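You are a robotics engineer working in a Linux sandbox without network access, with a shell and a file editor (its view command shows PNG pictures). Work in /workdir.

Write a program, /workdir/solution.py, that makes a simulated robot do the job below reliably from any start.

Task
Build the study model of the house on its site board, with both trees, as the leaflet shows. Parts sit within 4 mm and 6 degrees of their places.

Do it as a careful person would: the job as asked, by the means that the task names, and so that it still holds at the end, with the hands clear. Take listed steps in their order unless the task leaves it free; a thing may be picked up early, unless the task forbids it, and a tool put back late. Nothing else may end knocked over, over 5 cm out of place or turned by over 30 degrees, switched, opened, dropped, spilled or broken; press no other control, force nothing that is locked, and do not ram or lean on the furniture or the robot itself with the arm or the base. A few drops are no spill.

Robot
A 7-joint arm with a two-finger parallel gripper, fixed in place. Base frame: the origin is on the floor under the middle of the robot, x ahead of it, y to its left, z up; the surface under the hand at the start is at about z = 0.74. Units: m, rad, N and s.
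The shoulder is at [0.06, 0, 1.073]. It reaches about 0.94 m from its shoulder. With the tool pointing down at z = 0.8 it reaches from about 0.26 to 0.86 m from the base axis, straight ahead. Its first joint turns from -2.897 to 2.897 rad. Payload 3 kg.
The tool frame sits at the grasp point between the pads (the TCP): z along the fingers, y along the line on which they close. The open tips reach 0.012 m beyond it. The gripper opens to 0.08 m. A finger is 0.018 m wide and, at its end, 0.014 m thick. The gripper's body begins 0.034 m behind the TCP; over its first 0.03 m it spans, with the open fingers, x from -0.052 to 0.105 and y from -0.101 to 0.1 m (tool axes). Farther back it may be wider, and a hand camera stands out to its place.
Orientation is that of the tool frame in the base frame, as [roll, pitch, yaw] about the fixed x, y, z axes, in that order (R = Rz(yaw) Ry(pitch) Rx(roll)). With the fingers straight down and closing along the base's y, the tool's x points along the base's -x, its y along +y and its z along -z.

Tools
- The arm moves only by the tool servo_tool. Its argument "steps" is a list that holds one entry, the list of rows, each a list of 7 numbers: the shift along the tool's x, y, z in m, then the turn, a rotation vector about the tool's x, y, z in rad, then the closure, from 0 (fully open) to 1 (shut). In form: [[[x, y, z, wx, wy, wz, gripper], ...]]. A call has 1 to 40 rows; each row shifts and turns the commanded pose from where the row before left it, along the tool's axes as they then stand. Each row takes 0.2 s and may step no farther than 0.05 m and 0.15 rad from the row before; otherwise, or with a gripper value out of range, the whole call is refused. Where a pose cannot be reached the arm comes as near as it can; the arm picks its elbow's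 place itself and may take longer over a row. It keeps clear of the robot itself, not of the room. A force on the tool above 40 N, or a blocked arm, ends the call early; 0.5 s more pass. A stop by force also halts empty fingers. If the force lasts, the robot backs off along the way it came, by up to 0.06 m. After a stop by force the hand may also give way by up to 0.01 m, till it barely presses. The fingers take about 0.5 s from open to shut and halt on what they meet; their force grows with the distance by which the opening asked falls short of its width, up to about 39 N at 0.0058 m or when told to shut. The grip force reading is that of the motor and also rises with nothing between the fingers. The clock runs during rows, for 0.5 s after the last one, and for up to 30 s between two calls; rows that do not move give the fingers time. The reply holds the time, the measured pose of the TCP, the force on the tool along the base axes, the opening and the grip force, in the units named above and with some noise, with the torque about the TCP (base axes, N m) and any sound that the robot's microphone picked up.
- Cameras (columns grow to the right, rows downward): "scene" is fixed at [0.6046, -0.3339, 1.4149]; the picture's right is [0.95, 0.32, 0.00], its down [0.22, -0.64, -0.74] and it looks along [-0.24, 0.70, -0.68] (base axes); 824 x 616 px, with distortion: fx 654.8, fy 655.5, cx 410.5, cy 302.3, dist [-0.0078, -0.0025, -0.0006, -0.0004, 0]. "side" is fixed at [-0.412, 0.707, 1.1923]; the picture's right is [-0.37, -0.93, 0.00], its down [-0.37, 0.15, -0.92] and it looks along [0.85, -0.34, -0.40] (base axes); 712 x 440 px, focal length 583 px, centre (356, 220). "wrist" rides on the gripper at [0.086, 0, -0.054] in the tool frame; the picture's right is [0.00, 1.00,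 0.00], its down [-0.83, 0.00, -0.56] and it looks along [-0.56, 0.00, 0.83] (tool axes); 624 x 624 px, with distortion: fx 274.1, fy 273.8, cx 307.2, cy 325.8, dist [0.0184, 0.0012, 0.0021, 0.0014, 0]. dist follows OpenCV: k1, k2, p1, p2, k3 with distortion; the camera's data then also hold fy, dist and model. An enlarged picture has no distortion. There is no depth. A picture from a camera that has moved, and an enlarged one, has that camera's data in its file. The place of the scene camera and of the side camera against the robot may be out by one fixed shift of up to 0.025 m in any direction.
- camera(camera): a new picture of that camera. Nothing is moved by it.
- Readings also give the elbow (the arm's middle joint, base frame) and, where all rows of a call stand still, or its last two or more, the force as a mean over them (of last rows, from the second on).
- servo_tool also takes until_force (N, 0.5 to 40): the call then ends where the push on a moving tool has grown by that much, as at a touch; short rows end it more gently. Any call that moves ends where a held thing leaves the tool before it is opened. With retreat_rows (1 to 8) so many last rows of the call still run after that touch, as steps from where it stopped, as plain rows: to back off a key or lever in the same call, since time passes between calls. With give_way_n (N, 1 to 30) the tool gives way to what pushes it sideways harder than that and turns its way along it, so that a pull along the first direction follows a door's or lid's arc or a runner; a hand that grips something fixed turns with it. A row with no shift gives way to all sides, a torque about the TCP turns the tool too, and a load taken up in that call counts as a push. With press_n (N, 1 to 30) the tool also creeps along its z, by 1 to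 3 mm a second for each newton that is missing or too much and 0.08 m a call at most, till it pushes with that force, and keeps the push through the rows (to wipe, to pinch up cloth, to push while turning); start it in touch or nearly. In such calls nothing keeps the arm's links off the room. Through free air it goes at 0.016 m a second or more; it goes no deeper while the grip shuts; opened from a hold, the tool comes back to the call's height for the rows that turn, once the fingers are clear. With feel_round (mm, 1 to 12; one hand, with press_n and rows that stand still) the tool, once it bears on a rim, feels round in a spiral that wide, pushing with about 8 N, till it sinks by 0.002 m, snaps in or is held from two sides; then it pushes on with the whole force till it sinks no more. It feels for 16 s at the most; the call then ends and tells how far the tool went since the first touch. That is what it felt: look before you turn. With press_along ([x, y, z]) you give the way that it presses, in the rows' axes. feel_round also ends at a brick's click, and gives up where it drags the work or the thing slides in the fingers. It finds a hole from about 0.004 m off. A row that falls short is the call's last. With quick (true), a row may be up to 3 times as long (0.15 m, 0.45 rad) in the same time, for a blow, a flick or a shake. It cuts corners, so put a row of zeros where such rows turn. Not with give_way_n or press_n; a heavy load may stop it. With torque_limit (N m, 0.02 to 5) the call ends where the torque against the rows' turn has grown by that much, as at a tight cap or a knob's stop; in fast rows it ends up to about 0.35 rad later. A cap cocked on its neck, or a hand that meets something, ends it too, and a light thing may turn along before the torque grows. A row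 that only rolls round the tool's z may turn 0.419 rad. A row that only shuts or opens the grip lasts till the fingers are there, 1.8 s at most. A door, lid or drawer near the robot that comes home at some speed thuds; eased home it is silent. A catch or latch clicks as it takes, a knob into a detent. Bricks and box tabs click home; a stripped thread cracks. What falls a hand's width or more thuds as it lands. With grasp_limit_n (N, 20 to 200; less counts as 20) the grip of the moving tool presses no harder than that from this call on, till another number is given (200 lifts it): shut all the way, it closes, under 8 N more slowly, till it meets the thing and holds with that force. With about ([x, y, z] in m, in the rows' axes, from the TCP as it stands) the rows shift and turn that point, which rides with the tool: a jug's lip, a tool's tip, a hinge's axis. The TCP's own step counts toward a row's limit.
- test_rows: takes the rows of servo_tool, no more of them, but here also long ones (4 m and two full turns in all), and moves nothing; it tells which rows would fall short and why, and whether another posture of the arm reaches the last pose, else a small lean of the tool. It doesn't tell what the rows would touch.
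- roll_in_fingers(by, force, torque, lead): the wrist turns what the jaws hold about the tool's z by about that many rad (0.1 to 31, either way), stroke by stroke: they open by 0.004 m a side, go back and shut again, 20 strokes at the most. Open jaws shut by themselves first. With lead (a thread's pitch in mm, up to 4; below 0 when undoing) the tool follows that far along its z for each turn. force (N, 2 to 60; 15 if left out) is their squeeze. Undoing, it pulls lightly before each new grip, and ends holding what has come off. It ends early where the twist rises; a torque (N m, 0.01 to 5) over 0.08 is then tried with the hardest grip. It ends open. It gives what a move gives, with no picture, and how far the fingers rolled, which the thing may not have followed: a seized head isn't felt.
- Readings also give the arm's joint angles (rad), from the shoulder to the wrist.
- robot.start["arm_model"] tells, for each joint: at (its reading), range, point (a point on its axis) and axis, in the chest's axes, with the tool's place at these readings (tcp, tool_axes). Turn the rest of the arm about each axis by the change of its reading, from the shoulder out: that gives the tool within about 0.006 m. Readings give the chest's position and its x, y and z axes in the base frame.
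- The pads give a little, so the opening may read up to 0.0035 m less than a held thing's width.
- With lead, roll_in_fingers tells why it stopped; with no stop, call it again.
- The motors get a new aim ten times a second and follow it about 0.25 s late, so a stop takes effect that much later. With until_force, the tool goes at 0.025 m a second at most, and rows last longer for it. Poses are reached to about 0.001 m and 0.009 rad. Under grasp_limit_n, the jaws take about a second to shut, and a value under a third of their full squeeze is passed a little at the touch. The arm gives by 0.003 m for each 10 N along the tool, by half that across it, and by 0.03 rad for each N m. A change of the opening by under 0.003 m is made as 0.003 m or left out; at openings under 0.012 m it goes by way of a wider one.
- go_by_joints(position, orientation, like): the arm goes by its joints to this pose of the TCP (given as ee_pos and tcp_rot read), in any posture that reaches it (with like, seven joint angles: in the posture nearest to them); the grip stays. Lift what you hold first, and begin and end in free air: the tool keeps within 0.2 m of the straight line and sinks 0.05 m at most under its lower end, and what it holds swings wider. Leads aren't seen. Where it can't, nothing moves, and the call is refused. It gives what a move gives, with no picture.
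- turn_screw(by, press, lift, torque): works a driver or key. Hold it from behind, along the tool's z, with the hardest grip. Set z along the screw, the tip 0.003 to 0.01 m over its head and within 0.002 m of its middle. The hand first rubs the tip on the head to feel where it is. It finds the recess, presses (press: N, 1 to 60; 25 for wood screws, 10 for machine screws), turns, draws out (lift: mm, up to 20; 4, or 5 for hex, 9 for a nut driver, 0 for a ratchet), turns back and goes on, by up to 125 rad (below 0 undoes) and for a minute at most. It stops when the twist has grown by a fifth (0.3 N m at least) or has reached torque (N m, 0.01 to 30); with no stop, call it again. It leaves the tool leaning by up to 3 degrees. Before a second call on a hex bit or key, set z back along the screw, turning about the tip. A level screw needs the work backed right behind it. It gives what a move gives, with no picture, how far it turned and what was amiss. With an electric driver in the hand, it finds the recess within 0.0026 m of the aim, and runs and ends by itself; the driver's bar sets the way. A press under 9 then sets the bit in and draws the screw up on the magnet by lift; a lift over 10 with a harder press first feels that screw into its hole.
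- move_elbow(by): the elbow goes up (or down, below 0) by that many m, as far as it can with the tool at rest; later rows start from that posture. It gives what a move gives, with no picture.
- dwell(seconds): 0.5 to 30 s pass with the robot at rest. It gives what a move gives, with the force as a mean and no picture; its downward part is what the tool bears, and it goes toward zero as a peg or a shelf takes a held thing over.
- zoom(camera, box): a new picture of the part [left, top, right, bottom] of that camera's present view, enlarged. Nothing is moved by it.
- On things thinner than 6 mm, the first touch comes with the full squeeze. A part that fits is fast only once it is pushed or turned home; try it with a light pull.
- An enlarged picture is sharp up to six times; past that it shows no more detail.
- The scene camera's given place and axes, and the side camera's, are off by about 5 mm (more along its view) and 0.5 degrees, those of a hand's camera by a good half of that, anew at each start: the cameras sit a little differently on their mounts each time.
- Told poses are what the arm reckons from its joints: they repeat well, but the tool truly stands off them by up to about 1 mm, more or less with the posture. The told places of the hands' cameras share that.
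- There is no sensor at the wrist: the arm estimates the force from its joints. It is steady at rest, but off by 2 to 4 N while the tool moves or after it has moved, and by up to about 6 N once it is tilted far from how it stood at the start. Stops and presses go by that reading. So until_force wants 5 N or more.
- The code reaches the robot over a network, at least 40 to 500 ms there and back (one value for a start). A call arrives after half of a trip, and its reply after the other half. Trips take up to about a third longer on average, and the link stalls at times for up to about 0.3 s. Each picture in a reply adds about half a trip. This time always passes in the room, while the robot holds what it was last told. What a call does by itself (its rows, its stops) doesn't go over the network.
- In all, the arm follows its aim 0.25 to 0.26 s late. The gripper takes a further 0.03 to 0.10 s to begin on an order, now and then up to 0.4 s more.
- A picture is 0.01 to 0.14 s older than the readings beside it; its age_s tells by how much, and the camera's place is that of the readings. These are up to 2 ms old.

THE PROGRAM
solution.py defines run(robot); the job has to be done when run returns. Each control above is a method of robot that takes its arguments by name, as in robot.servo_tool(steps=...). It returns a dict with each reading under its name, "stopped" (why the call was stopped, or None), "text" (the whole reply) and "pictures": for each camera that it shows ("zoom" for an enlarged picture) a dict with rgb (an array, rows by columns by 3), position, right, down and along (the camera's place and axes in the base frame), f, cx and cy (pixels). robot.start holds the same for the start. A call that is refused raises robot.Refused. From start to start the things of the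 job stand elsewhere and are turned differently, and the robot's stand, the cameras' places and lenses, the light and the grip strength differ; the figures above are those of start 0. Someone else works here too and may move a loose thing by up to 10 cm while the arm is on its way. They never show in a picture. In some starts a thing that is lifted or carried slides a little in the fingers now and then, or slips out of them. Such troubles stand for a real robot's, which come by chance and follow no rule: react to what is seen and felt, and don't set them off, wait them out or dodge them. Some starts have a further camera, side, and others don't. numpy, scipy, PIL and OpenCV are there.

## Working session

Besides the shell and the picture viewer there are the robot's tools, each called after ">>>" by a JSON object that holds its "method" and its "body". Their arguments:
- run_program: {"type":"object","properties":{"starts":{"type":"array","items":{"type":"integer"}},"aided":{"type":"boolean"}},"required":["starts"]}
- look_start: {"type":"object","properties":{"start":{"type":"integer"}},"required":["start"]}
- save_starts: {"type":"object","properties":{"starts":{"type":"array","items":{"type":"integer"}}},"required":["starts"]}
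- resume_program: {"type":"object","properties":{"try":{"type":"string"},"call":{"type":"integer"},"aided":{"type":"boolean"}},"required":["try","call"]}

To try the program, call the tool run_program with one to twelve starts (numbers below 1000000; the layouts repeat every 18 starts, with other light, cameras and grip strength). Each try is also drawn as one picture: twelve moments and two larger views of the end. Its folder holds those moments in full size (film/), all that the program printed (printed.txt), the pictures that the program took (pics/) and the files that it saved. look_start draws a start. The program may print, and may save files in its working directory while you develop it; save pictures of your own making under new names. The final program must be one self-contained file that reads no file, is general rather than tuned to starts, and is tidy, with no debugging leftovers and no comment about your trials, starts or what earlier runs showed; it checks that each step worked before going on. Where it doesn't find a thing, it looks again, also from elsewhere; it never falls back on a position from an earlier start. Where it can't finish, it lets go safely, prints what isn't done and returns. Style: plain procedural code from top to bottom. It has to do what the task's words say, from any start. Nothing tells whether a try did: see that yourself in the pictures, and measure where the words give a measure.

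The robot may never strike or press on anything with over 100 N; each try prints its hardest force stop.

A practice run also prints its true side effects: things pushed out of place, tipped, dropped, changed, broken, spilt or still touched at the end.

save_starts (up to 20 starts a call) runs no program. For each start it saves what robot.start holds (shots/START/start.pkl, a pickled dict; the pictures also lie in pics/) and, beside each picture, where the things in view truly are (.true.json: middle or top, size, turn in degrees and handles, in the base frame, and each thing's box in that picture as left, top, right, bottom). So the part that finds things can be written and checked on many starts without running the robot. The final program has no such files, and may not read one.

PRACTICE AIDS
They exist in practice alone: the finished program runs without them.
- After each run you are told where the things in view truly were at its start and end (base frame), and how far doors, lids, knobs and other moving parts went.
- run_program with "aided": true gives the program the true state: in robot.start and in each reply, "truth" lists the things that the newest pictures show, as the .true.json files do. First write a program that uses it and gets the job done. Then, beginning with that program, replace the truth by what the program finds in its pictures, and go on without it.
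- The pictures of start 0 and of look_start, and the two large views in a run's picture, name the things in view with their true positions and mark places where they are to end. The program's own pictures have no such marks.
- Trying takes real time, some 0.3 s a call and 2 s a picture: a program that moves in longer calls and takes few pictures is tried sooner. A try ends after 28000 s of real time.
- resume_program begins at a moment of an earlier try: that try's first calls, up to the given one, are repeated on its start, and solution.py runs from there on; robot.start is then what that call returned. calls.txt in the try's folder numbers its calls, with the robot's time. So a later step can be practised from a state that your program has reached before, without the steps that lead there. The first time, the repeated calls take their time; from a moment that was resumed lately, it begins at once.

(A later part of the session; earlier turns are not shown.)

>>> {"method": "run_program", "body": {"starts": [48,49,50,51,52,53,42,37], "aided": true}}

```text
start 48: the program ran to its end; ended at 2149 s after 1459 calls; force stops 0; side effects: none; picture: runs/036_start48/film.png
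truly, at the start (base frame, m): site board middle [0.527, 0.357, 0.749], turned -45.0 degrees; window wall middle [0.426, 0.607, 0.778], turned -56.0 degrees; red wall middle [0.345, 0.603, 0.778], turned -56.0 degrees; blue wall middle [0.333, 0.495, 0.778], turned -56.0 degrees; model column middle [0.686, 0.219, 0.782], turned -45.0 degrees; model column middle [0.721, 0.184, 0.782], turned -45.0 degrees; model column middle [0.725, 0.258, 0.782], turned -45.0 degrees; model column middle [0.76, 0.223, 0.782], turned -45.0 degrees; model staircase middle [0.788, 0.135, 0.778], turned 25.0 degrees; long floor slab middle [0.696, 0.086, 0.746], turned 130.0 degrees; terrace slab middle [0.191, 0.474, 0.746], turned 71.0 degrees; notched wall middle [0.391, 0.533, 0.772], turned -56.0 degrees; notched wall middle [0.286, 0.564, 0.772], turned -56.0 degrees; roof beam middle [0.375, 0.274, 0.748], turned 165.0 degrees; roof beam middle [0.502, 0.162, 0.748], turned 107.0 degrees; roof slab middle [0.641, 0.01, 0.757], turned -44.0 degrees
truly, at the end (base frame, m): site board middle [0.527, 0.357, 0.749], turned -45.0 degrees; window wall middle [0.544, 0.425, 0.78], turned -45.0 degrees; red wall middle [0.486, 0.458, 0.78], turned 45.0 degrees; blue wall middle [0.566, 0.337, 0.78], turned -45.0 degrees; model column middle [0.513, 0.408, 0.784], turned -135.0 degrees; model column middle [0.494, 0.288, 0.784], turned -136.0 degrees; model column middle [0.517, 0.266, 0.784], turned -135.0 degrees; model column middle [0.785, 0.188, 0.746], turned 11.0 degrees; model staircase middle [0.484, 0.344, 0.786], turned -45.0 degrees; long floor slab middle [0.696, 0.086, 0.746], turned 130.0 degrees; terrace slab middle [0.531, 0.303, 0.818], turned 135.0 degrees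; notched wall middle [0.391, 0.533, 0.772], turned -56.0 degrees; notched wall middle [0.286, 0.564, 0.772], turned -56.0 degrees; roof beam middle [0.375, 0.274, 0.748], turned 165.0 degrees; roof beam middle [0.502, 0.162, 0.748], turned 107.0 degrees; roof slab middle [0.641, 0.01, 0.757], turned -44.0 degrees
skip 4 the hand finds no hold on the column
actions [2, 4, 5, 2, 6, 6, 2, 3, 0, 4, 0, 0, 0, 0, 0, 3, 2] time 2180 pics 434

start 49: the program ran to its end; ended at 1305 s after 931 calls; force stops 0; side effects: none; picture: runs/036_start49/film.png
truly, at the start (base frame, m): site board middle [0.383, 0.428, 0.749], turned 135.0 degrees; window wall middle [0.262, 0.697, 0.778], turned -42.0 degrees; red wall middle [0.183, 0.673, 0.778], turned -42.0 degrees; blue wall middle [0.199, 0.565, 0.778], turned -42.0 degrees; model column middle [0.537, 0.236, 0.782], turned -45.0 degrees; model column middle [0.572, 0.201, 0.782], turned -45.0 degrees; model column middle [0.576, 0.275, 0.782], turned -45.0 degrees; model column middle [0.611, 0.24, 0.782], turned -45.0 degrees; model staircase middle [0.652, 0.135, 0.778], turned -147.0 degrees; long floor slab middle [0.532, 0.088, 0.746], turned 128.0 degrees; terrace slab middle [0.06, 0.419, 0.746], turned -125.0 degrees; notched wall middle [0.246, 0.617, 0.772], turned -42.0 degrees; notched wall middle [0.137, 0.621, 0.772], turned -42.0 degrees; roof beam middle [0.226, 0.286, 0.748], turned -2.0 degrees; roof beam middle [0.389, 0.19, 0.748], turned -81.0 degrees; roof slab middle [0.479, 0.02, 0.757], turned -47.0 degrees
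truly, at the end (base frame, m): site board middle [0.387, 0.432, 0.749], turned 133.0 degrees; window wall middle [0.367, 0.365, 0.78], turned -47.0 degrees; red wall middle [0.423, 0.33, 0.78], turned -137.0 degrees; blue wall middle [0.348, 0.454, 0.78], turned 133.0 degrees; model column middle [0.258, 0.518, 0.746], turned -55.0 degrees; model column middle [0.422, 0.5, 0.784], turned 42.0 degrees; model column middle [0.307, 0.435, 0.784], turned 43.0 degrees; model column middle [0.4, 0.524, 0.784], turned 132.0 degrees; model staircase middle [-0.046, 0.637, 0.778], turned 135.0 degrees; long floor slab middle [0.532, 0.088, 0.746], turned 128.0 degrees; terrace slab middle [0.385, 0.488, 0.818], turned 132.0 degrees; notched wall middle [0.246, 0.617, 0.772], turned -42.0 degrees; notched wall middle [0.137, 0.621, 0.772], turned -42.0 degrees; roof beam middle [0.226, 0.286, 0.748], turned -2.0 degrees; roof beam middle [0.389, 0.19, 0.748], turned -81.0 degrees; roof slab middle [0.479, 0.02, 0.757], turned -47.0 degrees
skip 3 the hand finds no hold on the column
skip 7 the staircase is not where it was seen
skip 16 the hand finds no hold on the tree
actions [4, 2, 2, 3, 2, 2, 2, 6, 0, 5, 0, 0, 0, 0, 0, 3, 1] time 1438 pics 284

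start 50: the program ran to its end; ended at 2389 s after 1531 calls; force stops 0; side effects: am tree0 on the floor; picture: runs/036_start50/film.png
truly, at the start (base frame, m): site board middle [0.456, 0.357, 0.749], turned -45.0 degrees; window wall middle [0.274, 0.678, 0.778], turned -31.0 degrees; red wall middle [0.202, 0.64, 0.778], turned -31.0 degrees; blue wall middle [0.238, 0.536, 0.778], turned -31.0 degrees; model column middle [0.696, 0.254, 0.782], turned -27.0 degrees; model column middle [0.741, 0.231, 0.782], turned -27.0 degrees; model column middle [0.721, 0.303, 0.782], turned -27.0 degrees; model column middle [0.766, 0.28, 0.782], turned -27.0 degrees; model staircase middle [0.86, 0.226, 0.778], turned 150.0 degrees; long floor slab middle [0.651, 0.141, 0.746], turned -38.0 degrees; terrace slab middle [0.078, 0.513, 0.746], turned -135.0 degrees; notched wall middle [0.274, 0.597, 0.772], turned -31.0 degrees; notched wall middle [0.166, 0.579, 0.772], turned -31.0 degrees; roof beam middle [0.295, 0.301, 0.748], turned 122.0 degrees; roof beam middle [0.416, 0.155, 0.748], turned -24.0 degrees; roof slab middle [0.558, 0.037, 0.757], turned -46.0 degrees
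truly, at the end (base frame, m): site board middle [0.456, 0.357, 0.749], turned -45.0 degrees; window wall middle [0.291, 0.709, 0.758], turned -31.0 degrees; red wall middle [0.416, 0.458, 0.78], turned -135.0 degrees; blue wall middle [0.496, 0.337, 0.78], turned -45.0 degrees; model column middle [0.443, 0.408, 0.784], turned 135.0 degrees; model column middle [0.424, 0.288, 0.784], turned -44.0 degrees; model column middle [0.536, 0.357, 0.784], turned -46.0 degrees; model column middle [0.446, 0.265, 0.784], turned 134.0 degrees; model staircase middle [0.413, 0.344, 0.786], turned -45.0 degrees; long floor slab middle [0.472, 0.401, 0.818], turned -45.0 degrees; terrace slab middle [0.461, 0.302, 0.818], turned -46.0 degrees; notched wall middle [0.426, 0.447, 0.843], turned -135.0 degrees; notched wall middle [0.504, 0.37, 0.843], turned -135.0 degrees; roof beam middle [0.476, 0.419, 0.868], turned -45.0 degrees; roof beam middle [0.455, 0.398, 0.868], turned 135.0 degrees; roof slab middle [0.465, 0.409, 0.881], turned -45.0 degrees
skip 2 the hand finds no hold on the window wall
skip 16 a tree was not found
actions [2, 2, 2, 2, 2, 5, 2, 2, 2, 3, 4, 2, 2, 4, 2, 2, 2] time 2285 pics 444

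start 51: the program ran to its end; ended at 2247 s after 1528 calls; force stops 1, the hardest at 40 N; side effects: none; picture: runs/036_start51/film.png
truly, at the start (base frame, m): site board middle [0.254, 0.545, 0.749], turned -38.0 degrees; window wall middle [0.161, 0.83, 0.778], turned -45.0 degrees; red wall middle [0.082, 0.809, 0.778], turned -45.0 degrees; blue wall middle [0.092, 0.701, 0.778], turned -45.0 degrees; model column middle [0.408, 0.38, 0.782], turned -47.0 degrees; model column middle [0.442, 0.344, 0.782], turned -47.0 degrees; model column middle [0.448, 0.418, 0.782], turned -47.0 degrees; model column middle [0.483, 0.381, 0.782], turned -47.0 degrees; model staircase middle [0.565, 0.218, 0.778], turned 123.0 degrees; long floor slab middle [0.434, 0.24, 0.746], turned -50.0 degrees; terrace slab middle [-0.094, 0.708, 0.746], turned -110.0 degrees; notched wall middle [0.142, 0.75, 0.772], turned -45.0 degrees; notched wall middle [0.033, 0.76, 0.772], turned -45.0 degrees; roof beam middle [0.118, 0.434, 0.748], turned -44.0 degrees; roof beam middle [0.253, 0.28, 0.748], turned 99.0 degrees; roof slab middle [0.375, 0.128, 0.757], turned -25.0 degrees
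truly, at the end (base frame, m): site board middle [0.254, 0.545, 0.749], turned -38.0 degrees; window wall middle [0.264, 0.615, 0.78], turned -38.0 degrees; red wall middle [0.202, 0.64, 0.78], turned 52.0 degrees; blue wall middle [0.296, 0.53, 0.78], turned -38.0 degrees; model column middle [0.235, 0.593, 0.784], turned -128.0 degrees; model column middle [0.23, 0.473, 0.784], turned 51.0 degrees; model column middle [0.333, 0.554, 0.784], turned 52.0 degrees; model column middle [0.255, 0.453, 0.784], turned -39.0 degrees; model staircase middle [0.213, 0.527, 0.786], turned -38.0 degrees; long floor slab middle [0.264, 0.59, 0.818], turned -38.0 degrees; terrace slab middle [0.265, 0.492, 0.818], turned -38.0 degrees; notched wall middle [0.3, 0.563, 0.843], turned 52.0 degrees; notched wall middle [0.213, 0.63, 0.843], turned 52.0 degrees; roof beam middle [0.266, 0.609, 0.868], turned -38.0 degrees; roof beam middle [0.247, 0.585, 0.868], turned 142.0 degrees; roof slab middle [0.257, 0.597, 0.882], turned 142.0 degrees
actions [4, 2, 2, 2, 5, 2, 4, 2, 2, 2, 3, 3, 3, 3, 2, 2, 3] time 2193 pics 433

start 52: the program ran to its end; ended at 2385 s after 1669 calls; force stops 0; side effects: am roof on the floor; picture: runs/036_start52/film.png
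truly, at the start (base frame, m): site board middle [0.423, 0.386, 0.749], turned -44.0 degrees; window wall middle [0.296, 0.661, 0.778], turned -58.0 degrees; red wall middle [0.214, 0.66, 0.778], turned -58.0 degrees; blue wall middle [0.199, 0.552, 0.778], turned -58.0 degrees; model column middle [0.587, 0.261, 0.782], turned -59.0 degrees; model column middle [0.612, 0.218, 0.782], turned -59.0 degrees; model column middle [0.634, 0.289, 0.782], turned -59.0 degrees; model column middle [0.659, 0.246, 0.782], turned -59.0 degrees; model staircase middle [0.721, -0.018, 0.778], turned 39.0 degrees; long floor slab middle [0.625, 0.083, 0.746], turned -45.0 degrees; terrace slab middle [0.088, 0.505, 0.746], turned -142.0 degrees; notched wall middle [0.259, 0.589, 0.772], turned -58.0 degrees; notched wall middle [0.155, 0.623, 0.772], turned -58.0 degrees; roof beam middle [0.275, 0.356, 0.748], turned -51.0 degrees; roof beam middle [0.391, 0.203, 0.748], turned -21.0 degrees; roof slab middle [0.59, -0.04, 0.757], turned -43.0 degrees
truly, at the end (base frame, m): site board middle [0.423, 0.386, 0.749], turned -44.0 degrees; window wall middle [0.44, 0.454, 0.78], turned -44.0 degrees; red wall middle [0.381, 0.486, 0.78], turned 45.0 degrees; blue wall middle [0.463, 0.366, 0.78], turned 136.0 degrees; model column middle [0.411, 0.438, 0.785], turned -44.0 degrees; model column middle [0.503, 0.387, 0.784], turned -135.0 degrees; model column middle [0.414, 0.294, 0.784], turned -44.0 degrees; model column middle [0.392, 0.316, 0.784], turned -137.0 degrees; model staircase middle [0.381, 0.372, 0.786], turned -45.0 degrees; long floor slab middle [0.442, 0.433, 0.818], turned -47.0 degrees; terrace slab middle [0.353, 0.422, 0.768], turned -58.0 degrees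; notched wall middle [0.397, 0.48, 0.843], turned -137.0 degrees; notched wall middle [0.473, 0.4, 0.843], turned -137.0 degrees; roof beam middle [0.579, 0.07, 0.748], turned 135.0 degrees; roof beam middle [0.73, 0.101, 0.748], turned -45.0 degrees; roof slab middle [0.537, -0.095, 0.017], turned -46.0 degrees
skip 9 the hand finds no hold on the terrace slab
skip 14 a roof was not found
skip 10 the arm fell short
actions [4, 3, 2, 2, 3, 2, 2, 2, 2, 2, 6, 2, 2, 4, 2, 2, 4] time 2434 pics 482

start 53: the program ran to its end; ended at 2158 s after 1676 calls; force stops 5, the hardest at 40 N; side effects: none; picture: runs/036_start53/film.png
truly, at the start (base frame, m): site board middle [0.532, -0.097, 0.749], turned -88.0 degrees; window wall middle [0.603, 0.189, 0.778], turned -97.0 degrees; red wall middle [0.539, 0.24, 0.778], turned -97.0 degrees; blue wall middle [0.459, 0.165, 0.778], turned -97.0 degrees; model column middle [0.488, -0.329, 0.782], turned -89.0 degrees; model column middle [0.489, -0.379, 0.782], turned -89.0 degrees; model column middle [0.543, -0.329, 0.782], turned -89.0 degrees; model column middle [0.544, -0.379, 0.782], turned -89.0 degrees; model staircase middle [0.58, -0.492, 0.778], turned -78.0 degrees; long floor slab middle [0.398, -0.398, 0.746], turned -87.0 degrees; terrace slab middle [0.344, 0.272, 0.746], turned -8.0 degrees; notched wall middle [0.529, 0.156, 0.772], turned -97.0 degrees; notched wall middle [0.469, 0.248, 0.772], turned -97.0 degrees; roof beam middle [0.379, -0.062, 0.748], turned -67.0 degrees; roof beam middle [0.3, -0.05, 0.748], turned -80.0 degrees; roof slab middle [0.314, -0.428, 0.757], turned -90.0 degrees
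truly, at the end (base frame, m): site board middle [0.533, -0.097, 0.749], turned -88.0 degrees; window wall middle [0.604, 0.19, 0.778], turned -97.0 degrees; red wall middle [0.571, 0.004, 0.78], turned 2.0 degrees; blue wall middle [0.548, -0.139, 0.78], turned -87.0 degrees; model column middle [0.462, -0.126, 0.784], turned -87.0 degrees; model column middle [0.463, -0.158, 0.784], turned 3.0 degrees; model column middle [0.557, -0.051, 0.784], turned 92.0 degrees; model column middle [0.591, -0.151, 0.784], turned 2.0 degrees; model staircase middle [0.499, -0.141, 0.791], turned -122.0 degrees; long floor slab middle [0.575, -0.075, 0.818], turned -88.0 degrees; terrace slab middle [0.484, -0.024, 0.764], turned 117.0 degrees; notched wall middle [0.529, 0.156, 0.772], turned -97.0 degrees; notched wall middle [0.469, 0.248, 0.772], turned -97.0 degrees; roof beam middle [0.379, -0.062, 0.748], turned -67.0 degrees; roof beam middle [0.3, -0.05, 0.748], turned -80.0 degrees; roof slab middle [0.314, -0.428, 0.757], turned -90.0 degrees
skip 2 a window wall was not found
skip 7 a staircase was not found
skip 9 the arm was stopped (stopped in row 2: the force on the tool changed by as much as was asked; the commanded pose now lies on the row's line, as far along as the tool got)
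skip 10 the arm was stopped (stopped in row 2: the force on the tool changed by as much as was asked; the commanded pose now lies on the row's line, as far along as the tool got)
skip 11 the arm was stopped (stopped in row 2: the force on the tool changed by as much as was asked; the commanded pose now lies on the row's line, as far along as the tool got)
skip 15 the arm was stopped (stopped in row 2: the force on the tool changed by as much as was asked; the commanded pose now lies on the row's line, as far along as the tool got)
skip 16 the arm was stopped (stopped in row 2: the force on the tool changed by as much as was asked; the commanded pose now lies on the row's line, as far along as the tool got)
actions [3, 6, 2, 7, 4, 5, 2, 2, 2, 6, 6, 6, 0, 0, 0, 6, 6] time 2291 pics 484

start 42: the program ran to its end; ended at 2159 s after 1724 calls; force stops 0; side effects: none; picture: runs/036_start42/film.png
truly, at the start (base frame, m): site board middle [0.456, 0.287, 0.749], turned -52.0 degrees; window wall middle [0.316, 0.574, 0.778], turned -74.0 degrees; red wall middle [0.237, 0.595, 0.778], turned -74.0 degrees; blue wall middle [0.194, 0.494, 0.778], turned -74.0 degrees; model column middle [0.635, 0.163, 0.782], turned -46.0 degrees; model column middle [0.669, 0.128, 0.782], turned -46.0 degrees; model column middle [0.674, 0.202, 0.782], turned -46.0 degrees; model column middle [0.709, 0.166, 0.782], turned -46.0 degrees; model staircase middle [0.77, 0.007, 0.778], turned -53.0 degrees; long floor slab middle [0.634, 0.011, 0.746], turned -41.0 degrees; terrace slab middle [0.112, 0.399, 0.746], turned -54.0 degrees; notched wall middle [0.261, 0.514, 0.772], turned -74.0 degrees; notched wall middle [0.17, 0.575, 0.772], turned -74.0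 degrees; roof beam middle [0.258, 0.242, 0.748], turned -26.0 degrees; roof beam middle [0.401, 0.129, 0.748], turned -46.0 degrees; roof slab middle [0.569, -0.05, 0.757], turned -53.0 degrees
truly, at the end (base frame, m): site board middle [0.457, 0.287, 0.749], turned -52.0 degrees; window wall middle [0.481, 0.353, 0.78], turned -52.0 degrees; red wall middle [0.428, 0.392, 0.78], turned -142.0 degrees; blue wall middle [0.493, 0.263, 0.78], turned 128.0 degrees; model column middle [0.449, 0.338, 0.784], turned -51.0 degrees; model column middle [0.436, 0.197, 0.784], turned -143.0 degrees; model column middle [0.416, 0.222, 0.784], turned 39.0 degrees; model column middle [0.536, 0.278, 0.784], turned 130.0 degrees; model staircase middle [0.412, 0.279, 0.786], turned -52.0 degrees; long floor slab middle [0.478, 0.329, 0.818], turned -52.0 degrees; terrace slab middle [0.454, 0.232, 0.818], turned -52.0 degrees; notched wall middle [0.437, 0.38, 0.843], turned -141.0 degrees; notched wall middle [0.506, 0.294, 0.843], turned -141.0 degrees; roof beam middle [0.483, 0.346, 0.868], turned 129.0 degrees; roof beam middle [0.46, 0.327, 0.868], turned -51.0 degrees; roof slab middle [0.471, 0.337, 0.882], turned -51.0 degrees
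skip 15 the hand finds no hold on the tree
actions [4, 5, 2, 2, 7, 6, 2, 2, 2, 2, 2, 2, 3, 4, 2, 2, 1] time 2291 pics 481

start 37: the program ran to its end; ended at 2535 s after 2028 calls; force stops 0; side effects: none; picture: runs/036_start37/film.png
truly, at the start (base frame, m): site board middle [0.374, 0.468, 0.749], turned -59.0 degrees; window wall middle [0.249, 0.737, 0.778], turned -71.0 degrees; red wall middle [0.169, 0.753, 0.778], turned -71.0 degrees; blue wall middle [0.131, 0.651, 0.778], turned -71.0 degrees; model column middle [0.555, 0.29, 0.782], turned -50.0 degrees; model column middle [0.587, 0.251, 0.782], turned -50.0 degrees; model column middle [0.597, 0.325, 0.782], turned -50.0 degrees; model column middle [0.629, 0.287, 0.782], turned -50.0 degrees; model staircase middle [0.667, 0.082, 0.778], turned 29.0 degrees; long floor slab middle [0.548, 0.166, 0.746], turned -47.0 degrees; terrace slab middle [0.002, 0.615, 0.746], turned -22.0 degrees; notched wall middle [0.197, 0.674, 0.772], turned -71.0 degrees; notched wall middle [0.103, 0.73, 0.772], turned -71.0 degrees; roof beam middle [0.213, 0.354, 0.748], turned -43.0 degrees; roof beam middle [0.397, 0.213, 0.748], turned -140.0 degrees; roof slab middle [0.474, 0.122, 0.757], turned -38.0 degrees
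truly, at the end (base frame, m): site board middle [0.374, 0.468, 0.749], turned -59.0 degrees; window wall middle [0.408, 0.53, 0.78], turned -59.0 degrees; red wall middle [0.36, 0.575, 0.78], turned 31.0 degrees; blue wall middle [0.408, 0.438, 0.78], turned -59.0 degrees; model column middle [0.451, 0.449, 0.784], turned 31.0 degrees; model column middle [0.342, 0.381, 0.784], turned 121.0 degrees; model column middle [0.326, 0.409, 0.784], turned 31.0 degrees; model column middle [0.374, 0.52, 0.784], turned -59.0 degrees; model staircase middle [0.329, 0.466, 0.786], turned -59.0 degrees; long floor slab middle [0.401, 0.508, 0.818], turned -60.0 degrees; terrace slab middle [0.365, 0.414, 0.818], turned -60.0 degrees; notched wall middle [0.368, 0.564, 0.843], turned -149.0 degrees; notched wall middle [0.424, 0.469, 0.843], turned 30.0 degrees; roof beam middle [-0.069, 0.735, 0.748], turned -135.0 degrees; roof beam middle [0.397, 0.213, 0.748], turned -140.0 degrees; roof slab middle [0.474, 0.122, 0.757], turned -38.0 degrees
actions [2, 5, 2, 5, 3, 2, 4, 3, 2, 2, 2, 4, 3, 0, 0, 0, 0] time 2799 pics 573
```

```bash
cd /workdir; ls; wc -l src/*.py; ls tries | tail -30
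```

```text
an
build.py
callof
dev
lg
mont.py
pics
runs
shots
solution.py
src
src_bak1
src_bak2
src_bak3
src_bak4
src_bak5
start0
t1.py
t10.py
t11.py
t12.py
t13.py
t14.py
t15.py
t16.py
t17.py
t18.py
t19.py
t2.py
t20.py
t21.py
t22.py
t23.py
t24.py
t25.py
t26.py
t27.py
t3.py
t4.py
t5.py
t6.py
t7.py
t8.py
t9.py
v1.py
v2.py
   85 src/a_math.py
  129 src/b_shape.py
   86 src/c_kit.py
  183 src/d_fit.py
  213 src/e_arm.py
  296 src/f_see.py
  210 src/g_find.py
  186 src/h_hold.py
  470 src/i_job.py
 1858 totalls: cannot access 'tries': No such file or directory
```

```bash
cd /workdir; cat src/i_job.py
```

```text
# ---------------------------------------------------------------- keeping track of the things

def placed(job):
    return [thing for thing in job["things"] if thing["step"] is not None]


def planned_pose(job, number):
    """Where the leaflet puts the part of a step."""
    _, x, y, z, yaw, _ = STEPS[number]
    return where(job["board"]) @ shift(x * MM, y * MM, z * MM) @ turn(z=np.radians(yaw))


def reach_of(kind):
    return SHAPES[kind]["bounds"][1, :2].max()


def nearest_twin(kind, T, other):
    return max(twins(kind, T), key=lambda twin: np.sum(twin[:3, :3] * other[:3, :3]))


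def seat_pose(job, number):
    """Where the part of a step fits best, as the parts that take it truly stand."""
    T = planned_pose(job, number)
    points, planned, true = apply(T, SHAPES[STEPS[number][0]]["points"]), [], []
    for support in placed(job):
        if support["step"] in STEPS[number][5]:
            nominal = nearest_twin(support["kind"], planned_pose(job, support["step"]), where(support))
            local = apply(inv(nominal), points)
            local = local[inside(SHAPES[support["kind"]], local, 1.5 * MM)]
            planned += list(apply(nominal, local) @ [1, 1j, 0])
            true += list(apply(where(support), local) @ [1, 1j, 0])
    if not planned:
        return T
    before, after = np.mean(planned), np.mean(true)
    angle = np.angle(np.vdot(planned - before, true - after))
    return shift(after.real, after.imag) @ turn(z=angle) @ shift(-before.real, -before.imag) @ T


def review(job, views, things):
    """Checks that the things still are where they were, and looks for those that are gone."""
    for thing in things:
        score, seen = agreement(best_views(views, thing, known(job), 1), thing, known(job))
        if seen > 0.2 and score < 0.45:
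            double, thing["found"] = new_thing(thing["kind"]), False
            set_pose(double, where(thing))
            thing["found"] = follow(job, double, views) and apart(thing["kind"], where(double), where(thing)) < 5 * MM
            if not thing["found"]:
                note(job, "REVIEW", thing["kind"], score, seen)  #dbg
                dump(job, "review", views)  #dbg
                thing["step"] = None
                follow(job, thing, views) or find(job, thing, views)


def loose(job):
    return [thing for thing in known(job) if thing["step"] is None and thing is not job["held"]]


def over_board(job, thing):
    """Tells whether a part was last seen on or over the site board."""
    local = apply(inv(where(job["board"])) @ where(thing), SHAPES[thing["kind"]]["points"])
    return thing["kind"] in PARTS and inside(SHAPES["site board"], local * [1, 1, 0], 1 * MM).any()


def sits_in_place(job, part, number):
    """Looks closely whether a part sits where a step wants it. If so, it rides on the board from now on."""
    board, kind, seat = job["board"], part["kind"], seat_pose(job, number)
    set_pose(part, seat, (0.3 * MM, 0.3 * MM, 0, 0, 0, 0.3 * MM / reach_of(kind)), board["chain"], seat)
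    points = np.vstack([around(part, 0.01), seat[:3, 3] + 0.07 * ring(8)])
    views = look(job, "wrist", points) + fixed_views(job, points, ["scene"])
    set_pose(board, where(board))
    others = [thing for thing in known(job) if thing is not job["held"]] + [part]
    dump(job, "confirm", views, number=number)  #dbg
    fit(views, [part, board] + placed(job), [part["link"], board["link"]] + view_links(views), others, (2, 1.0))
    score = agreement(views, part, others)[0]
    rival = new_thing(part["kind"])
    others = [thing for thing in others if thing is not part]
    set_pose(rival, where(part), ANYHOW)
    fit(views, [rival], [rival["link"]], others, (7, 4, 2.5, 1.5))
    askew = ((around(rival, 0) - around(part, 0))[:, 2].max() > 3.2 * MM or apart(kind, where(rival), seat) > 8 * MM)
    askew = askew and agreement(views, rival, others)[0] > score + 0.04
    note(job, "confirm", number, score, "rival", agreement(views, rival, others)[0], apart(part["kind"], where(rival), seat) * 1000, to_six(inv(planned_pose(job, number)) @ where(part))[[0, 1, 5]] * 1000)  #dbg
    return score > 0.55 and not askew and apart(part["kind"], where(part), seat) < 2.5 * MM


def look_round(job, bearing, distance, radius):
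    """Views a patch of the table from all sides. Returns the views and the patch's middle."""
    middle = from_polar(job, bearing, distance, job["table"] + 0.03, 0.0)[:3, 3]
    views = []
    for roll in (1.4, 0.0, -1.6, -3.1):
        views += look_down_from(job, bearing + 0.05 * np.sin(roll) / distance, distance - 0.05 * np.cos(roll), roll,
                                points=middle + radius * ring(8))
    return views + fixed_views(job, middle + radius * ring(8)), middle


def look_for(job, thing):
    """Looks for a thing however it may lie: first round its last place, then all along the table."""
    kind, bearing = thing["kind"], to_polar(job, where(job["board"]))[0]
    patches = [(bearing + offset, 0.55, 0.3) for offset in (0.0, -0.6, 0.6)]
    guesses = [where(thing)] if thing["chain"] else []
    for T in guesses:
        patches = [(*to_polar(job, T)[:2], radius) for radius in (0.05 + 1.4 * SHAPES[kind]["radius"], 0.25)] + patches
    guesses += [seat_pose(job, number) for number in open_steps(job)[:1] if PARTS[number] == kind]
    for patch in patches:
        views, middle = look_round(job, *patch)
        dump(job, "lost", views, kind=kind, middle=middle, radius=patch[2], guesses=guesses)  #dbg
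        if not (best_fit(job, thing, views, guesses + search_freely(job, kind, views, middle, patch[2]), ANYHOW)
                or find(job, thing, views)):
            continue
        if kind in PLAIN and guesses:
            ends = [where(thing), where(thing) @ shift(*2 * SHAPES[kind]["middle"]) @ turn(x=PI)]
            set_pose(thing, min(ends, key=lambda T: norm(T[:2, 3] - guesses[0][:2, 3]) + 2 * T[2, 3]))
        review(job, views, [other for other in known(job) if other is not thing])
        return
    raise RuntimeError(f"a {kind} was not found")


# ---------------------------------------------------------------- taking and carrying

def fit_grip(job, views, slides):
    """Fits the held part as it last sat in the fingers and as if it had slid in the given ways.

    It is left as it last sat. Returns how well that fits, how well the best slide fits, and the part's pose after it.
    """
    part, pads = job["held"], job["hand_link"]["T"] @ shift(z=5.5 * MM)
    cameras = view_links(view for view in views if view["name"] != "wrist")
    trials = [(slide, LOOSELY_HELD, (6, 4, 2, 1.2)) for slide in slides]
    results = []
    for slide, sigma, reaches in trials + [(np.eye(4), sigma, (2.5, 1.2)) for sigma in (LOOSELY_HELD, FIRMLY_HELD)]:
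        for one in cameras:
            one.update(link(np.eye(4), (2 * MM, 2 * MM, 0, 0, 0, 0)))
        set_pose(part, pads @ slide @ shift(z=-5.5 * MM) @ part["in hand"], sigma, [job["hand_link"]], pads)
        fit(views, [part], [part["link"]] + cameras, known(job), reaches)
        results.append((agreement(views, part, known(job))[0], where(part)))
    note(job, "grip", np.array([r[0] for r in results[::-1]]), to_six(inv(job["hand_link"]["T"]) @ where(part) @ part["nominal"]) * 1000, "best", to_six(inv(job["hand_link"]["T"]) @ max(results[:-1], key=lambda result: result[0])[1] @ part["nominal"])[::2] * 1000, true_slide(job))  #dbg
    return results[-1][0], *max(results[:-1], key=lambda result: result[0])


def check_grip(job, views):
    """Tells whether the held part sits in the fingers as it did."""
    part = job["held"]
    firm, slid, T = fit_grip(job, views, [shift(z=2 * MM)])
    if firm < 0.45 or (slid > firm + part["doubt"] and apart(part["kind"], T, where(part)) > 1 * MM):
        note(job, "SLID?", firm, slid)  #dbg
        dump(job, "slid", views)  #dbg
        part.update(steady=False, doubt=part["doubt"] + 0.05)
    return part["steady"]


def inspect_grip(job):
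    """Shows the held part to the cameras before the bare table, and learns anew how it sits in the fingers."""
    part = job["held"]
    rise(job)
    here = to_polar(job, raised(job, shift(z=job["table"] - job["aim"][2, 3]) @ job["aim"]))
    middle = to_polar(job, where(job["board"]))[0]
    tools = np.array([from_polar(job, middle + bearing, distance, here[2], roll, *here[4:]) for bearing, distance, roll in
                      itertools.product(np.linspace(-0.7, 0.7, 8), (0.4, 0.52, 0.64), spaced(*job["rolls"], 0.6))])
    costs = awkwardness(job, tools, part["width"]) + ramp(inland(job["top"], tools[:, :3, 3]), 0.15, 0.05)
    for k in np.flatnonzero(np.isfinite(costs)):
        costs[k] += blindness(job, tools[k], True) + 0.5 * norm(tools[k, :2, 3] - job["hand"][:2, 3])
    require(any(travel(job, tools[k]) for k in np.argsort(costs)[:5]), "the part can't be shown to the cameras")
    views = look(job, "wrist", around(part, 0.025)) + fixed_views(job, around(part, 0.025))
    dump(job, "inspect", views)  #dbg
    slides = [shift(z=drop) @ turn(y=swing) for drop in (0, 5 * MM) for swing in (0, 0.15, -0.15, 0.35, -0.35, 0.6, -0.6)]
    _, score, T = fit_grip(job, views, slides)
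    require(score > 0.5, f"the {part['kind']} is not seen in the fingers")
    part.update({"in hand": inv(job["hand_link"]["T"]) @ T, "steady": True})
    set_pose(part, T, FIRMLY_HELD, [job["hand_link"]], job["hand"])


def pick_up(job, part, hold):
    """Takes the part by the hold and lifts it."""
    kind, before, width = part["kind"], where(part), hold["width"]
    set_fingers(job, width + PLAY)
    ready = before @ hold["grip"] @ shift(z=-0.035)
    require(travel(job, raised(job, ready)), f"the {kind} is out of reach")
    review(job, look(job, "wrist") + fixed_views(job, names=["scene"]), loose(job))
    require(part["found"] and apart(kind, where(part), before) < 5 * MM, f"the {kind} has been moved")
    require(np.isfinite(crowding(obstacles(job, [part]), np.zeros((0, 3)), before @ hold["grip"], width)),
            f"something has been put next to the {kind}")
    move(job, [ready], 0.02)
    views = look(job, "wrist", around(part, 0.01))
    dump(job, "ready", views)  #dbg
    if not follow(job, part, views):
        job["refuted"].append((kind, before))
    require(part["found"] and apart(kind, where(part), before) < 5 * MM, f"the {kind} is not where it was seen")
    rest = nearest_twin(kind, where(part), before)
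    tool = rest @ hold["grip"]
    move(job, [tool @ shift(z=-0.025), tool], until_force=10)
    set_fingers(job, width, width - 3 * MM, 0.0)
    note(job, "closed", job["reading"]["opening"] * 1000, job["reading"]["gripper_force"], job["reading"]["contact_force"], to_six(inv(tool) @ job["hand"]) * 1000)  #dbg
    require(abs(job["reading"]["opening"] - width + 1 * MM) < 3.5 * MM, f"the fingers missed the {kind}")
    centred = from_six(to_six(inv(job["hand"]) @ tool) * [1, 0, 1, 0, 1, 0])
    part.update({"in hand": centred @ inv(hold["grip"]), "width": width, "steady": kind not in ("tree", "column"),
                 "doubt": 0.1, "stood aside": False})
    part["nominal"] = inv(part["in hand"])  #dbg
    job["held"] = part
    set_pose(part, job["hand"] @ part["in hand"], FIRMLY_HELD, [job["hand_link"]], job["hand"])
    move(job, [shift(z=0.014) @ job["aim"]], 0.005)
    move(job, [raised(job, tool)], 0.025)


def carry_over(job, targets):
    """Carries the held part over one of the target poses, and makes sure how it is held. Returns that pose."""
    part = job["held"]
    for _ in range(5):
        if not part["steady"]:
            inspect_grip(job)
        hold = choose_hold(job, part, targets)
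        require(hold and travel(job, raised(job, hold["target"] @ hold["grip"])), "the part can't be carried as it is held")
        if check_grip(job, look(job, "wrist", around(part, 0.012))):
            return hold["target"]
    raise RuntimeError(f"the {part['kind']} keeps sliding in the fingers")


# ---------------------------------------------------------------- putting down

def held_pose(job):
    """The held part's pose as the arm reckons it."""
    return job["hand"] @ inv(job["hand_link"]["T"]) @ where(job["held"])


def tool_for(job, T):
    """The tool pose that puts the held part at a pose."""
    return T @ inv(held_pose(job)) @ job["hand"]


def gauge(job, number):
    """Measures the held part against its seat. Returns the seat as the arm reckons it, or None after a slide."""
    part, board = job["held"], job["board"]
    seat = seat_pose(job, number)
    corners = solid(SHAPES[part["kind"]]["bounds"])["corners"]
    points = np.vstack([around(part, 0.01), apply(seat, corners), seat[:3, 3] + 0.07 * ring(8)])
    views = look(job, "wrist", points)
    if not check_grip(job, views):
        return None
    views += fixed_views(job, np.vstack([points, points * [1, 1, 0] + job["table"] * UP]))
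    set_pose(board, where(board))
    dump(job, "gauge", views, number=number)  #dbg
    free = [part["link"], board["link"]] + view_links(views)
    for support in placed(job):
        if support["step"] in STEPS[number][5]:
            sway = 0.006 * STEPS[support["step"]][3] * MM
            set_pose(support, where(support), (sway, sway, 0, 0, 0, sway / reach_of(support["kind"])), board["chain"])
            free.append(support["link"])
    fit(views, [part, board] + placed(job), free, known(job), (2.5, 1.5, 1, 1))
    seat = nearest_twin(part["kind"], seat_pose(job, number), where(part))
    note(job, "gauge", to_six(inv(seat) @ where(part)) * 1000, "board", to_six(inv(board["link"]["prior"]) @ board["link"]["T"])[[0, 1, 5]] * 1000, np.array([agreement([v], t, known(job))[0] for t in (part, board) for v in views]))  #dbg
    board["found"] = agreement(views, board, known(job))[0] > 0.5
    require(board["found"], "the site board has been moved")
    return job["hand"] @ inv(job["hand_link"]["T"]) @ seat


def misses(job, seat):
    """How far the held part's foot is from standing over the seat: along the arm's two level axes, and by its turn."""
    T = held_pose(job)
    return np.r_[job["axes"] @ (T[:3, 3] - seat[:3, 3]), rotvec(T @ inv(seat))[2] * reach_of(job["held"]["kind"])]


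def settle(job, seat):
    """Lines the held part up over the seat.

    The arm does not follow changes under a millimetre, so each axis that is out goes away and comes back anew.
    """
    reach = reach_of(job["held"]["kind"])
    for count in range(25):
        miss = misses(job, seat)
        out = np.abs(miss) > (0.12 + 0.004 * count) * MM
        if not out.any():
            break
        away = np.random.uniform(0.7, 1.3, 3) * np.sign(miss) * [3 * MM, 3 * MM, 0.025]
        foot = shift(*held_pose(job)[:3, 3])
        away, back = (shift(*step[:2] @ job["axes"]) @ foot @ turn(z=step[2]) @ inv(foot) @ job["aim"]
                      for step in (-away * out, -0.4 * miss / [1, 1, reach] * out))
        move(job, [away, away, back, back], free_air=False)
    note(job, "settle", count, misses(job, seat) * 1000)  #dbg


def line_up(job, number, offset):
    """Brings the held part just over its seat, measuring and correcting. Returns the seat, or None after a slide."""
    kind = job["held"]["kind"]
    seat = nearest_twin(kind, seat_pose(job, number), held_pose(job))
    for _ in range(3):
        move(job, [tool_for(job, shift(z=HOVER) @ seat)], 0.015)
        seat = gauge(job, number)
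        if seat is None:
            return None
        if apart(kind, held_pose(job), shift(z=HOVER) @ seat) < 2 * MM:
            break
    settle(job, seat @ offset)
    return seat


def lower(job, seat):
    """Lowers the held part in short steps until it bears on something. Tells whether that is at the seat's height."""
    start, top = job["aim"], job["hand"][:3, 3]
    depth = held_pose(job)[2, 3] - seat[2, 3]
    trace = []  #dbg
    for drop in np.linspace(min(depth, 4 * MM), depth + 2 * MM, 2 + int(abs(depth) / (2.8 * MM))):
        move(job, [shift(z=-drop) @ start], 1.3 * MM, free_air=False)
        went = top - job["hand"][:3, 3]
        trace.append("%.1f:%.1f,%.1f,%.1f F%.0f" % (drop * 1000, *went * 1000, job["reading"]["contact_force"][2]))  #dbg
        if drop - went[2] > 1.6 * MM or (drop < 5 * MM and norm(went[:2]) > 0.75 * MM):
            break
    note(job, "lower" if went[2] > depth - 1.5 * MM else "BLOCKED", depth * 1000, "left", (depth - went[2]) * 1000, *trace)  #dbg
    return went[2] > depth - 1.5 * MM


def release(job):
    """Opens the fingers where the held part rests, and draws the hand back."""
    move(job, [shift(z=job["hand"][2, 3] - job["aim"][2, 3] - 0.5 * MM) @ job["aim"]], free_air=False)
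    width = job["held"]["width"]
    let_go(job)
    set_fingers(job, width + PLAY)
    move(job, [job["aim"] @ shift(z=-0.035)], 0.01)


def put_in(job, number):
    """Fits the held part into its seat and lets it go. With each try, the aim goes on round a widening spiral."""
    part = job["held"]
    kind = part["kind"]
    for count in range(10):
        spread = 0.26 * MM * np.sqrt(max(count - 1, 0))
        offset = shift(*spread * ring(1, 0.382 * count)[0]) @ turn(z=0.5 * spread * np.sin(1.7 * count) / reach_of(kind))
        carry_over(job, twins(kind, seat_pose(job, number)))
        seat = line_up(job, number, offset)
        if seat is None:
            continue
        above = job["aim"]
        if lower(job, seat) and sits_in_place(job, new_thing(kind), number):
            release(job)
            part["found"] = sits_in_place(job, part, number)
            require(part["found"], f"the {kind} does not sit in its place")
            part["step"] = number
            return
        part["steady"] = False
        move(job, [shift(z=2 * MM) @ above], 0.005)
    raise RuntimeError(f"the {kind} does not go in")


def set_aside(job, targets):
    """Puts the held part down on the table in one of the poses."""
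    part = job["held"]
    spot = carry_over(job, targets)
    move(job, [tool_for(job, shift(z=0.03) @ spot)], 0.02)
    move(job, [tool_for(job, shift(z=4 * MM) @ spot)], until_force=10)
    require(lower(job, spot) or lower(job, spot), f"the {part['kind']} does not come down on the table")
    release(job)
    set_pose(part, spot)
    require(follow(job, part, look(job, "wrist", around(part, 0.01))), f"the {part['kind']} did not stay put")
    part["stood aside"] = spot[2, 2] > 0.9


# ---------------------------------------------------------------- the job

def make_room(job, part):
    """Where no good hold takes a part to its seat: sets it aside, or else a neighbour that keeps the hand from it."""
    level = max((STEPS[thing["step"]][3] for thing in placed(job)), default=0)
    others = [thing for thing in known(job) if thing is not part and thing["kind"] in PARTS
              and (thing["step"] is None or STEPS[thing["step"]][3] == level)]
    bounds = solid(SHAPES[part["kind"]]["bounds"])
    others.sort(key=lambda thing: gap(apply(where(thing), SHAPES[thing["kind"]]["points"]), bounds, where(part), 0.2))
    groups = [group for count in range(4) for group in itertools.combinations(others[:5], count)]
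    for group in sorted(groups, key=lambda group: sum(thing["step"] is not None for thing in group)):
        if group and not choose_hold(job, part, free_spots(job, part), group):
            continue
        for thing in group or [part]:
            spots = free_spots(job, thing)
            hold = choose_hold(job, thing, spots)
            if hold:
                note(job, "ASIDE", thing["kind"])  #dbg
                thing["step"] = None
                pick_up(job, thing, hold)
                set_aside(job, spots)
                return
    part["found"] = False
    job["refuted"].append((part["kind"], where(part)))
    raise RuntimeError(f"the hand finds no hold on the {part['kind']}")


def put_down_by_touch(job):
    """Lays the held part on a bare stretch of the table, however it may sit in the fingers."""
    bearing, distance = to_polar(job, bare_places(job, 1)[0])[:2]
    low = from_polar(job, bearing, distance, job["table"] + 0.014, to_polar(job, job["hand"])[3])
    require(travel(job, shift(z=0.03) @ raised(job, low)), "the part can't be put down")
    attempt(job, move, [low], until_force=7)
    if job["held"]:
        release(job)


def free_hand(job):
    """Ends whatever was broken off, so that the hand is empty and clear."""
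    if not job["held"] and job["closure"] == 1:
        set_fingers(job, job["reading"]["opening"] + PLAY)
    rise(job)
    if job["held"]:
        attempt(job, set_aside, free_spots(job, job["held"]))
        rise(job)
    if job["held"]:
        put_down_by_touch(job)
        rise(job)


def work_on(job, number):
    """Takes the next action toward a step of the leaflet."""
    kind = STEPS[number][0]
    free_hand(job)
    if wound_up(job):
        stand_back(job)
    spare = [thing for thing in job["things"] if thing["kind"] == kind and thing["step"] is None]
    for thing in [job["board"]] + spare + [thing for thing in job["things"] if over_board(job, thing)]:
        if not thing["found"]:
            look_for(job, thing)
    for part in spare:
        if apart(kind, where(part), seat_pose(job, number)) < 2.5 * MM:
            set_pose(part, seat_pose(job, number), base=job["board"]["chain"])
            part["step"] = number
            return
    seats = [(PARTS[later], planned_pose(job, later)) for later in open_steps(job)]
    strays = [thing for thing in loose(job) if over_board(job, thing)
              and all(apart(kind, where(thing), T) > 4 * MM for kind, T in seats[1:] if kind == thing["kind"])]
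    for part in strays or spare:
        hold = part["kind"] == kind and len(strays) < 2 and choose_hold(job, part, twins(kind, seat_pose(job, number)))
        if hold and (hold["cost"] < POOR_HOLD or part["stood aside"]):
            pick_up(job, part, hold)
            put_in(job, number)
            return
    make_room(job, max(strays or spare[:1], key=lambda thing: around(thing, 0)[:, 2].mean()))


def open_steps(job):
    return sorted(set(range(len(STEPS))) - {thing["step"] for thing in placed(job)})


def look_over(job):
    """Looks at the finished house from all sides. A part that is out of place opens its step again."""
    free_hand(job)
    views, _ = look_round(job, *to_polar(job, where(job["board"]))[:2], 0.2)
    review(job, views, [job["board"]] + placed(job))


def attempt(job, action, *arguments, **options):
    """Runs an action, and notes why if it is broken off. Tells whether it ran to its end."""
    try:
        action(job, *arguments, **options)
    except (RuntimeError, job["robot"].Refused) as trouble:
        job["trouble"] = trouble
        note(job, "SETBACK", trouble)  #dbg
        return False
    return True


def run(robot):
    job = new_job(robot)
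    if attempt(job, survey) or attempt(job, survey):
        actions = [0] * len(STEPS)
        while open_steps(job) and max(actions) < 12:
            number = open_steps(job)[0]
            actions[number] += 1
            note(job, "=== step", number, STEPS[number][0], actions[number])  #dbg
            attempt(job, work_on, number)
            if not open_steps(job):
                attempt(job, look_over)
            if time.time() - T0 > 4500: break  #dbg
        attempt(job, free_hand)
        attempt(job, stand_back)
        print("actions", actions, "time", round(time.time() - T0), "pics", job["count"])  #dbg
    if open_steps(job):
        print(f"Gave up: {job['trouble']}. Not done: {', '.join(PARTS[number] for number in open_steps(job))}.")
```

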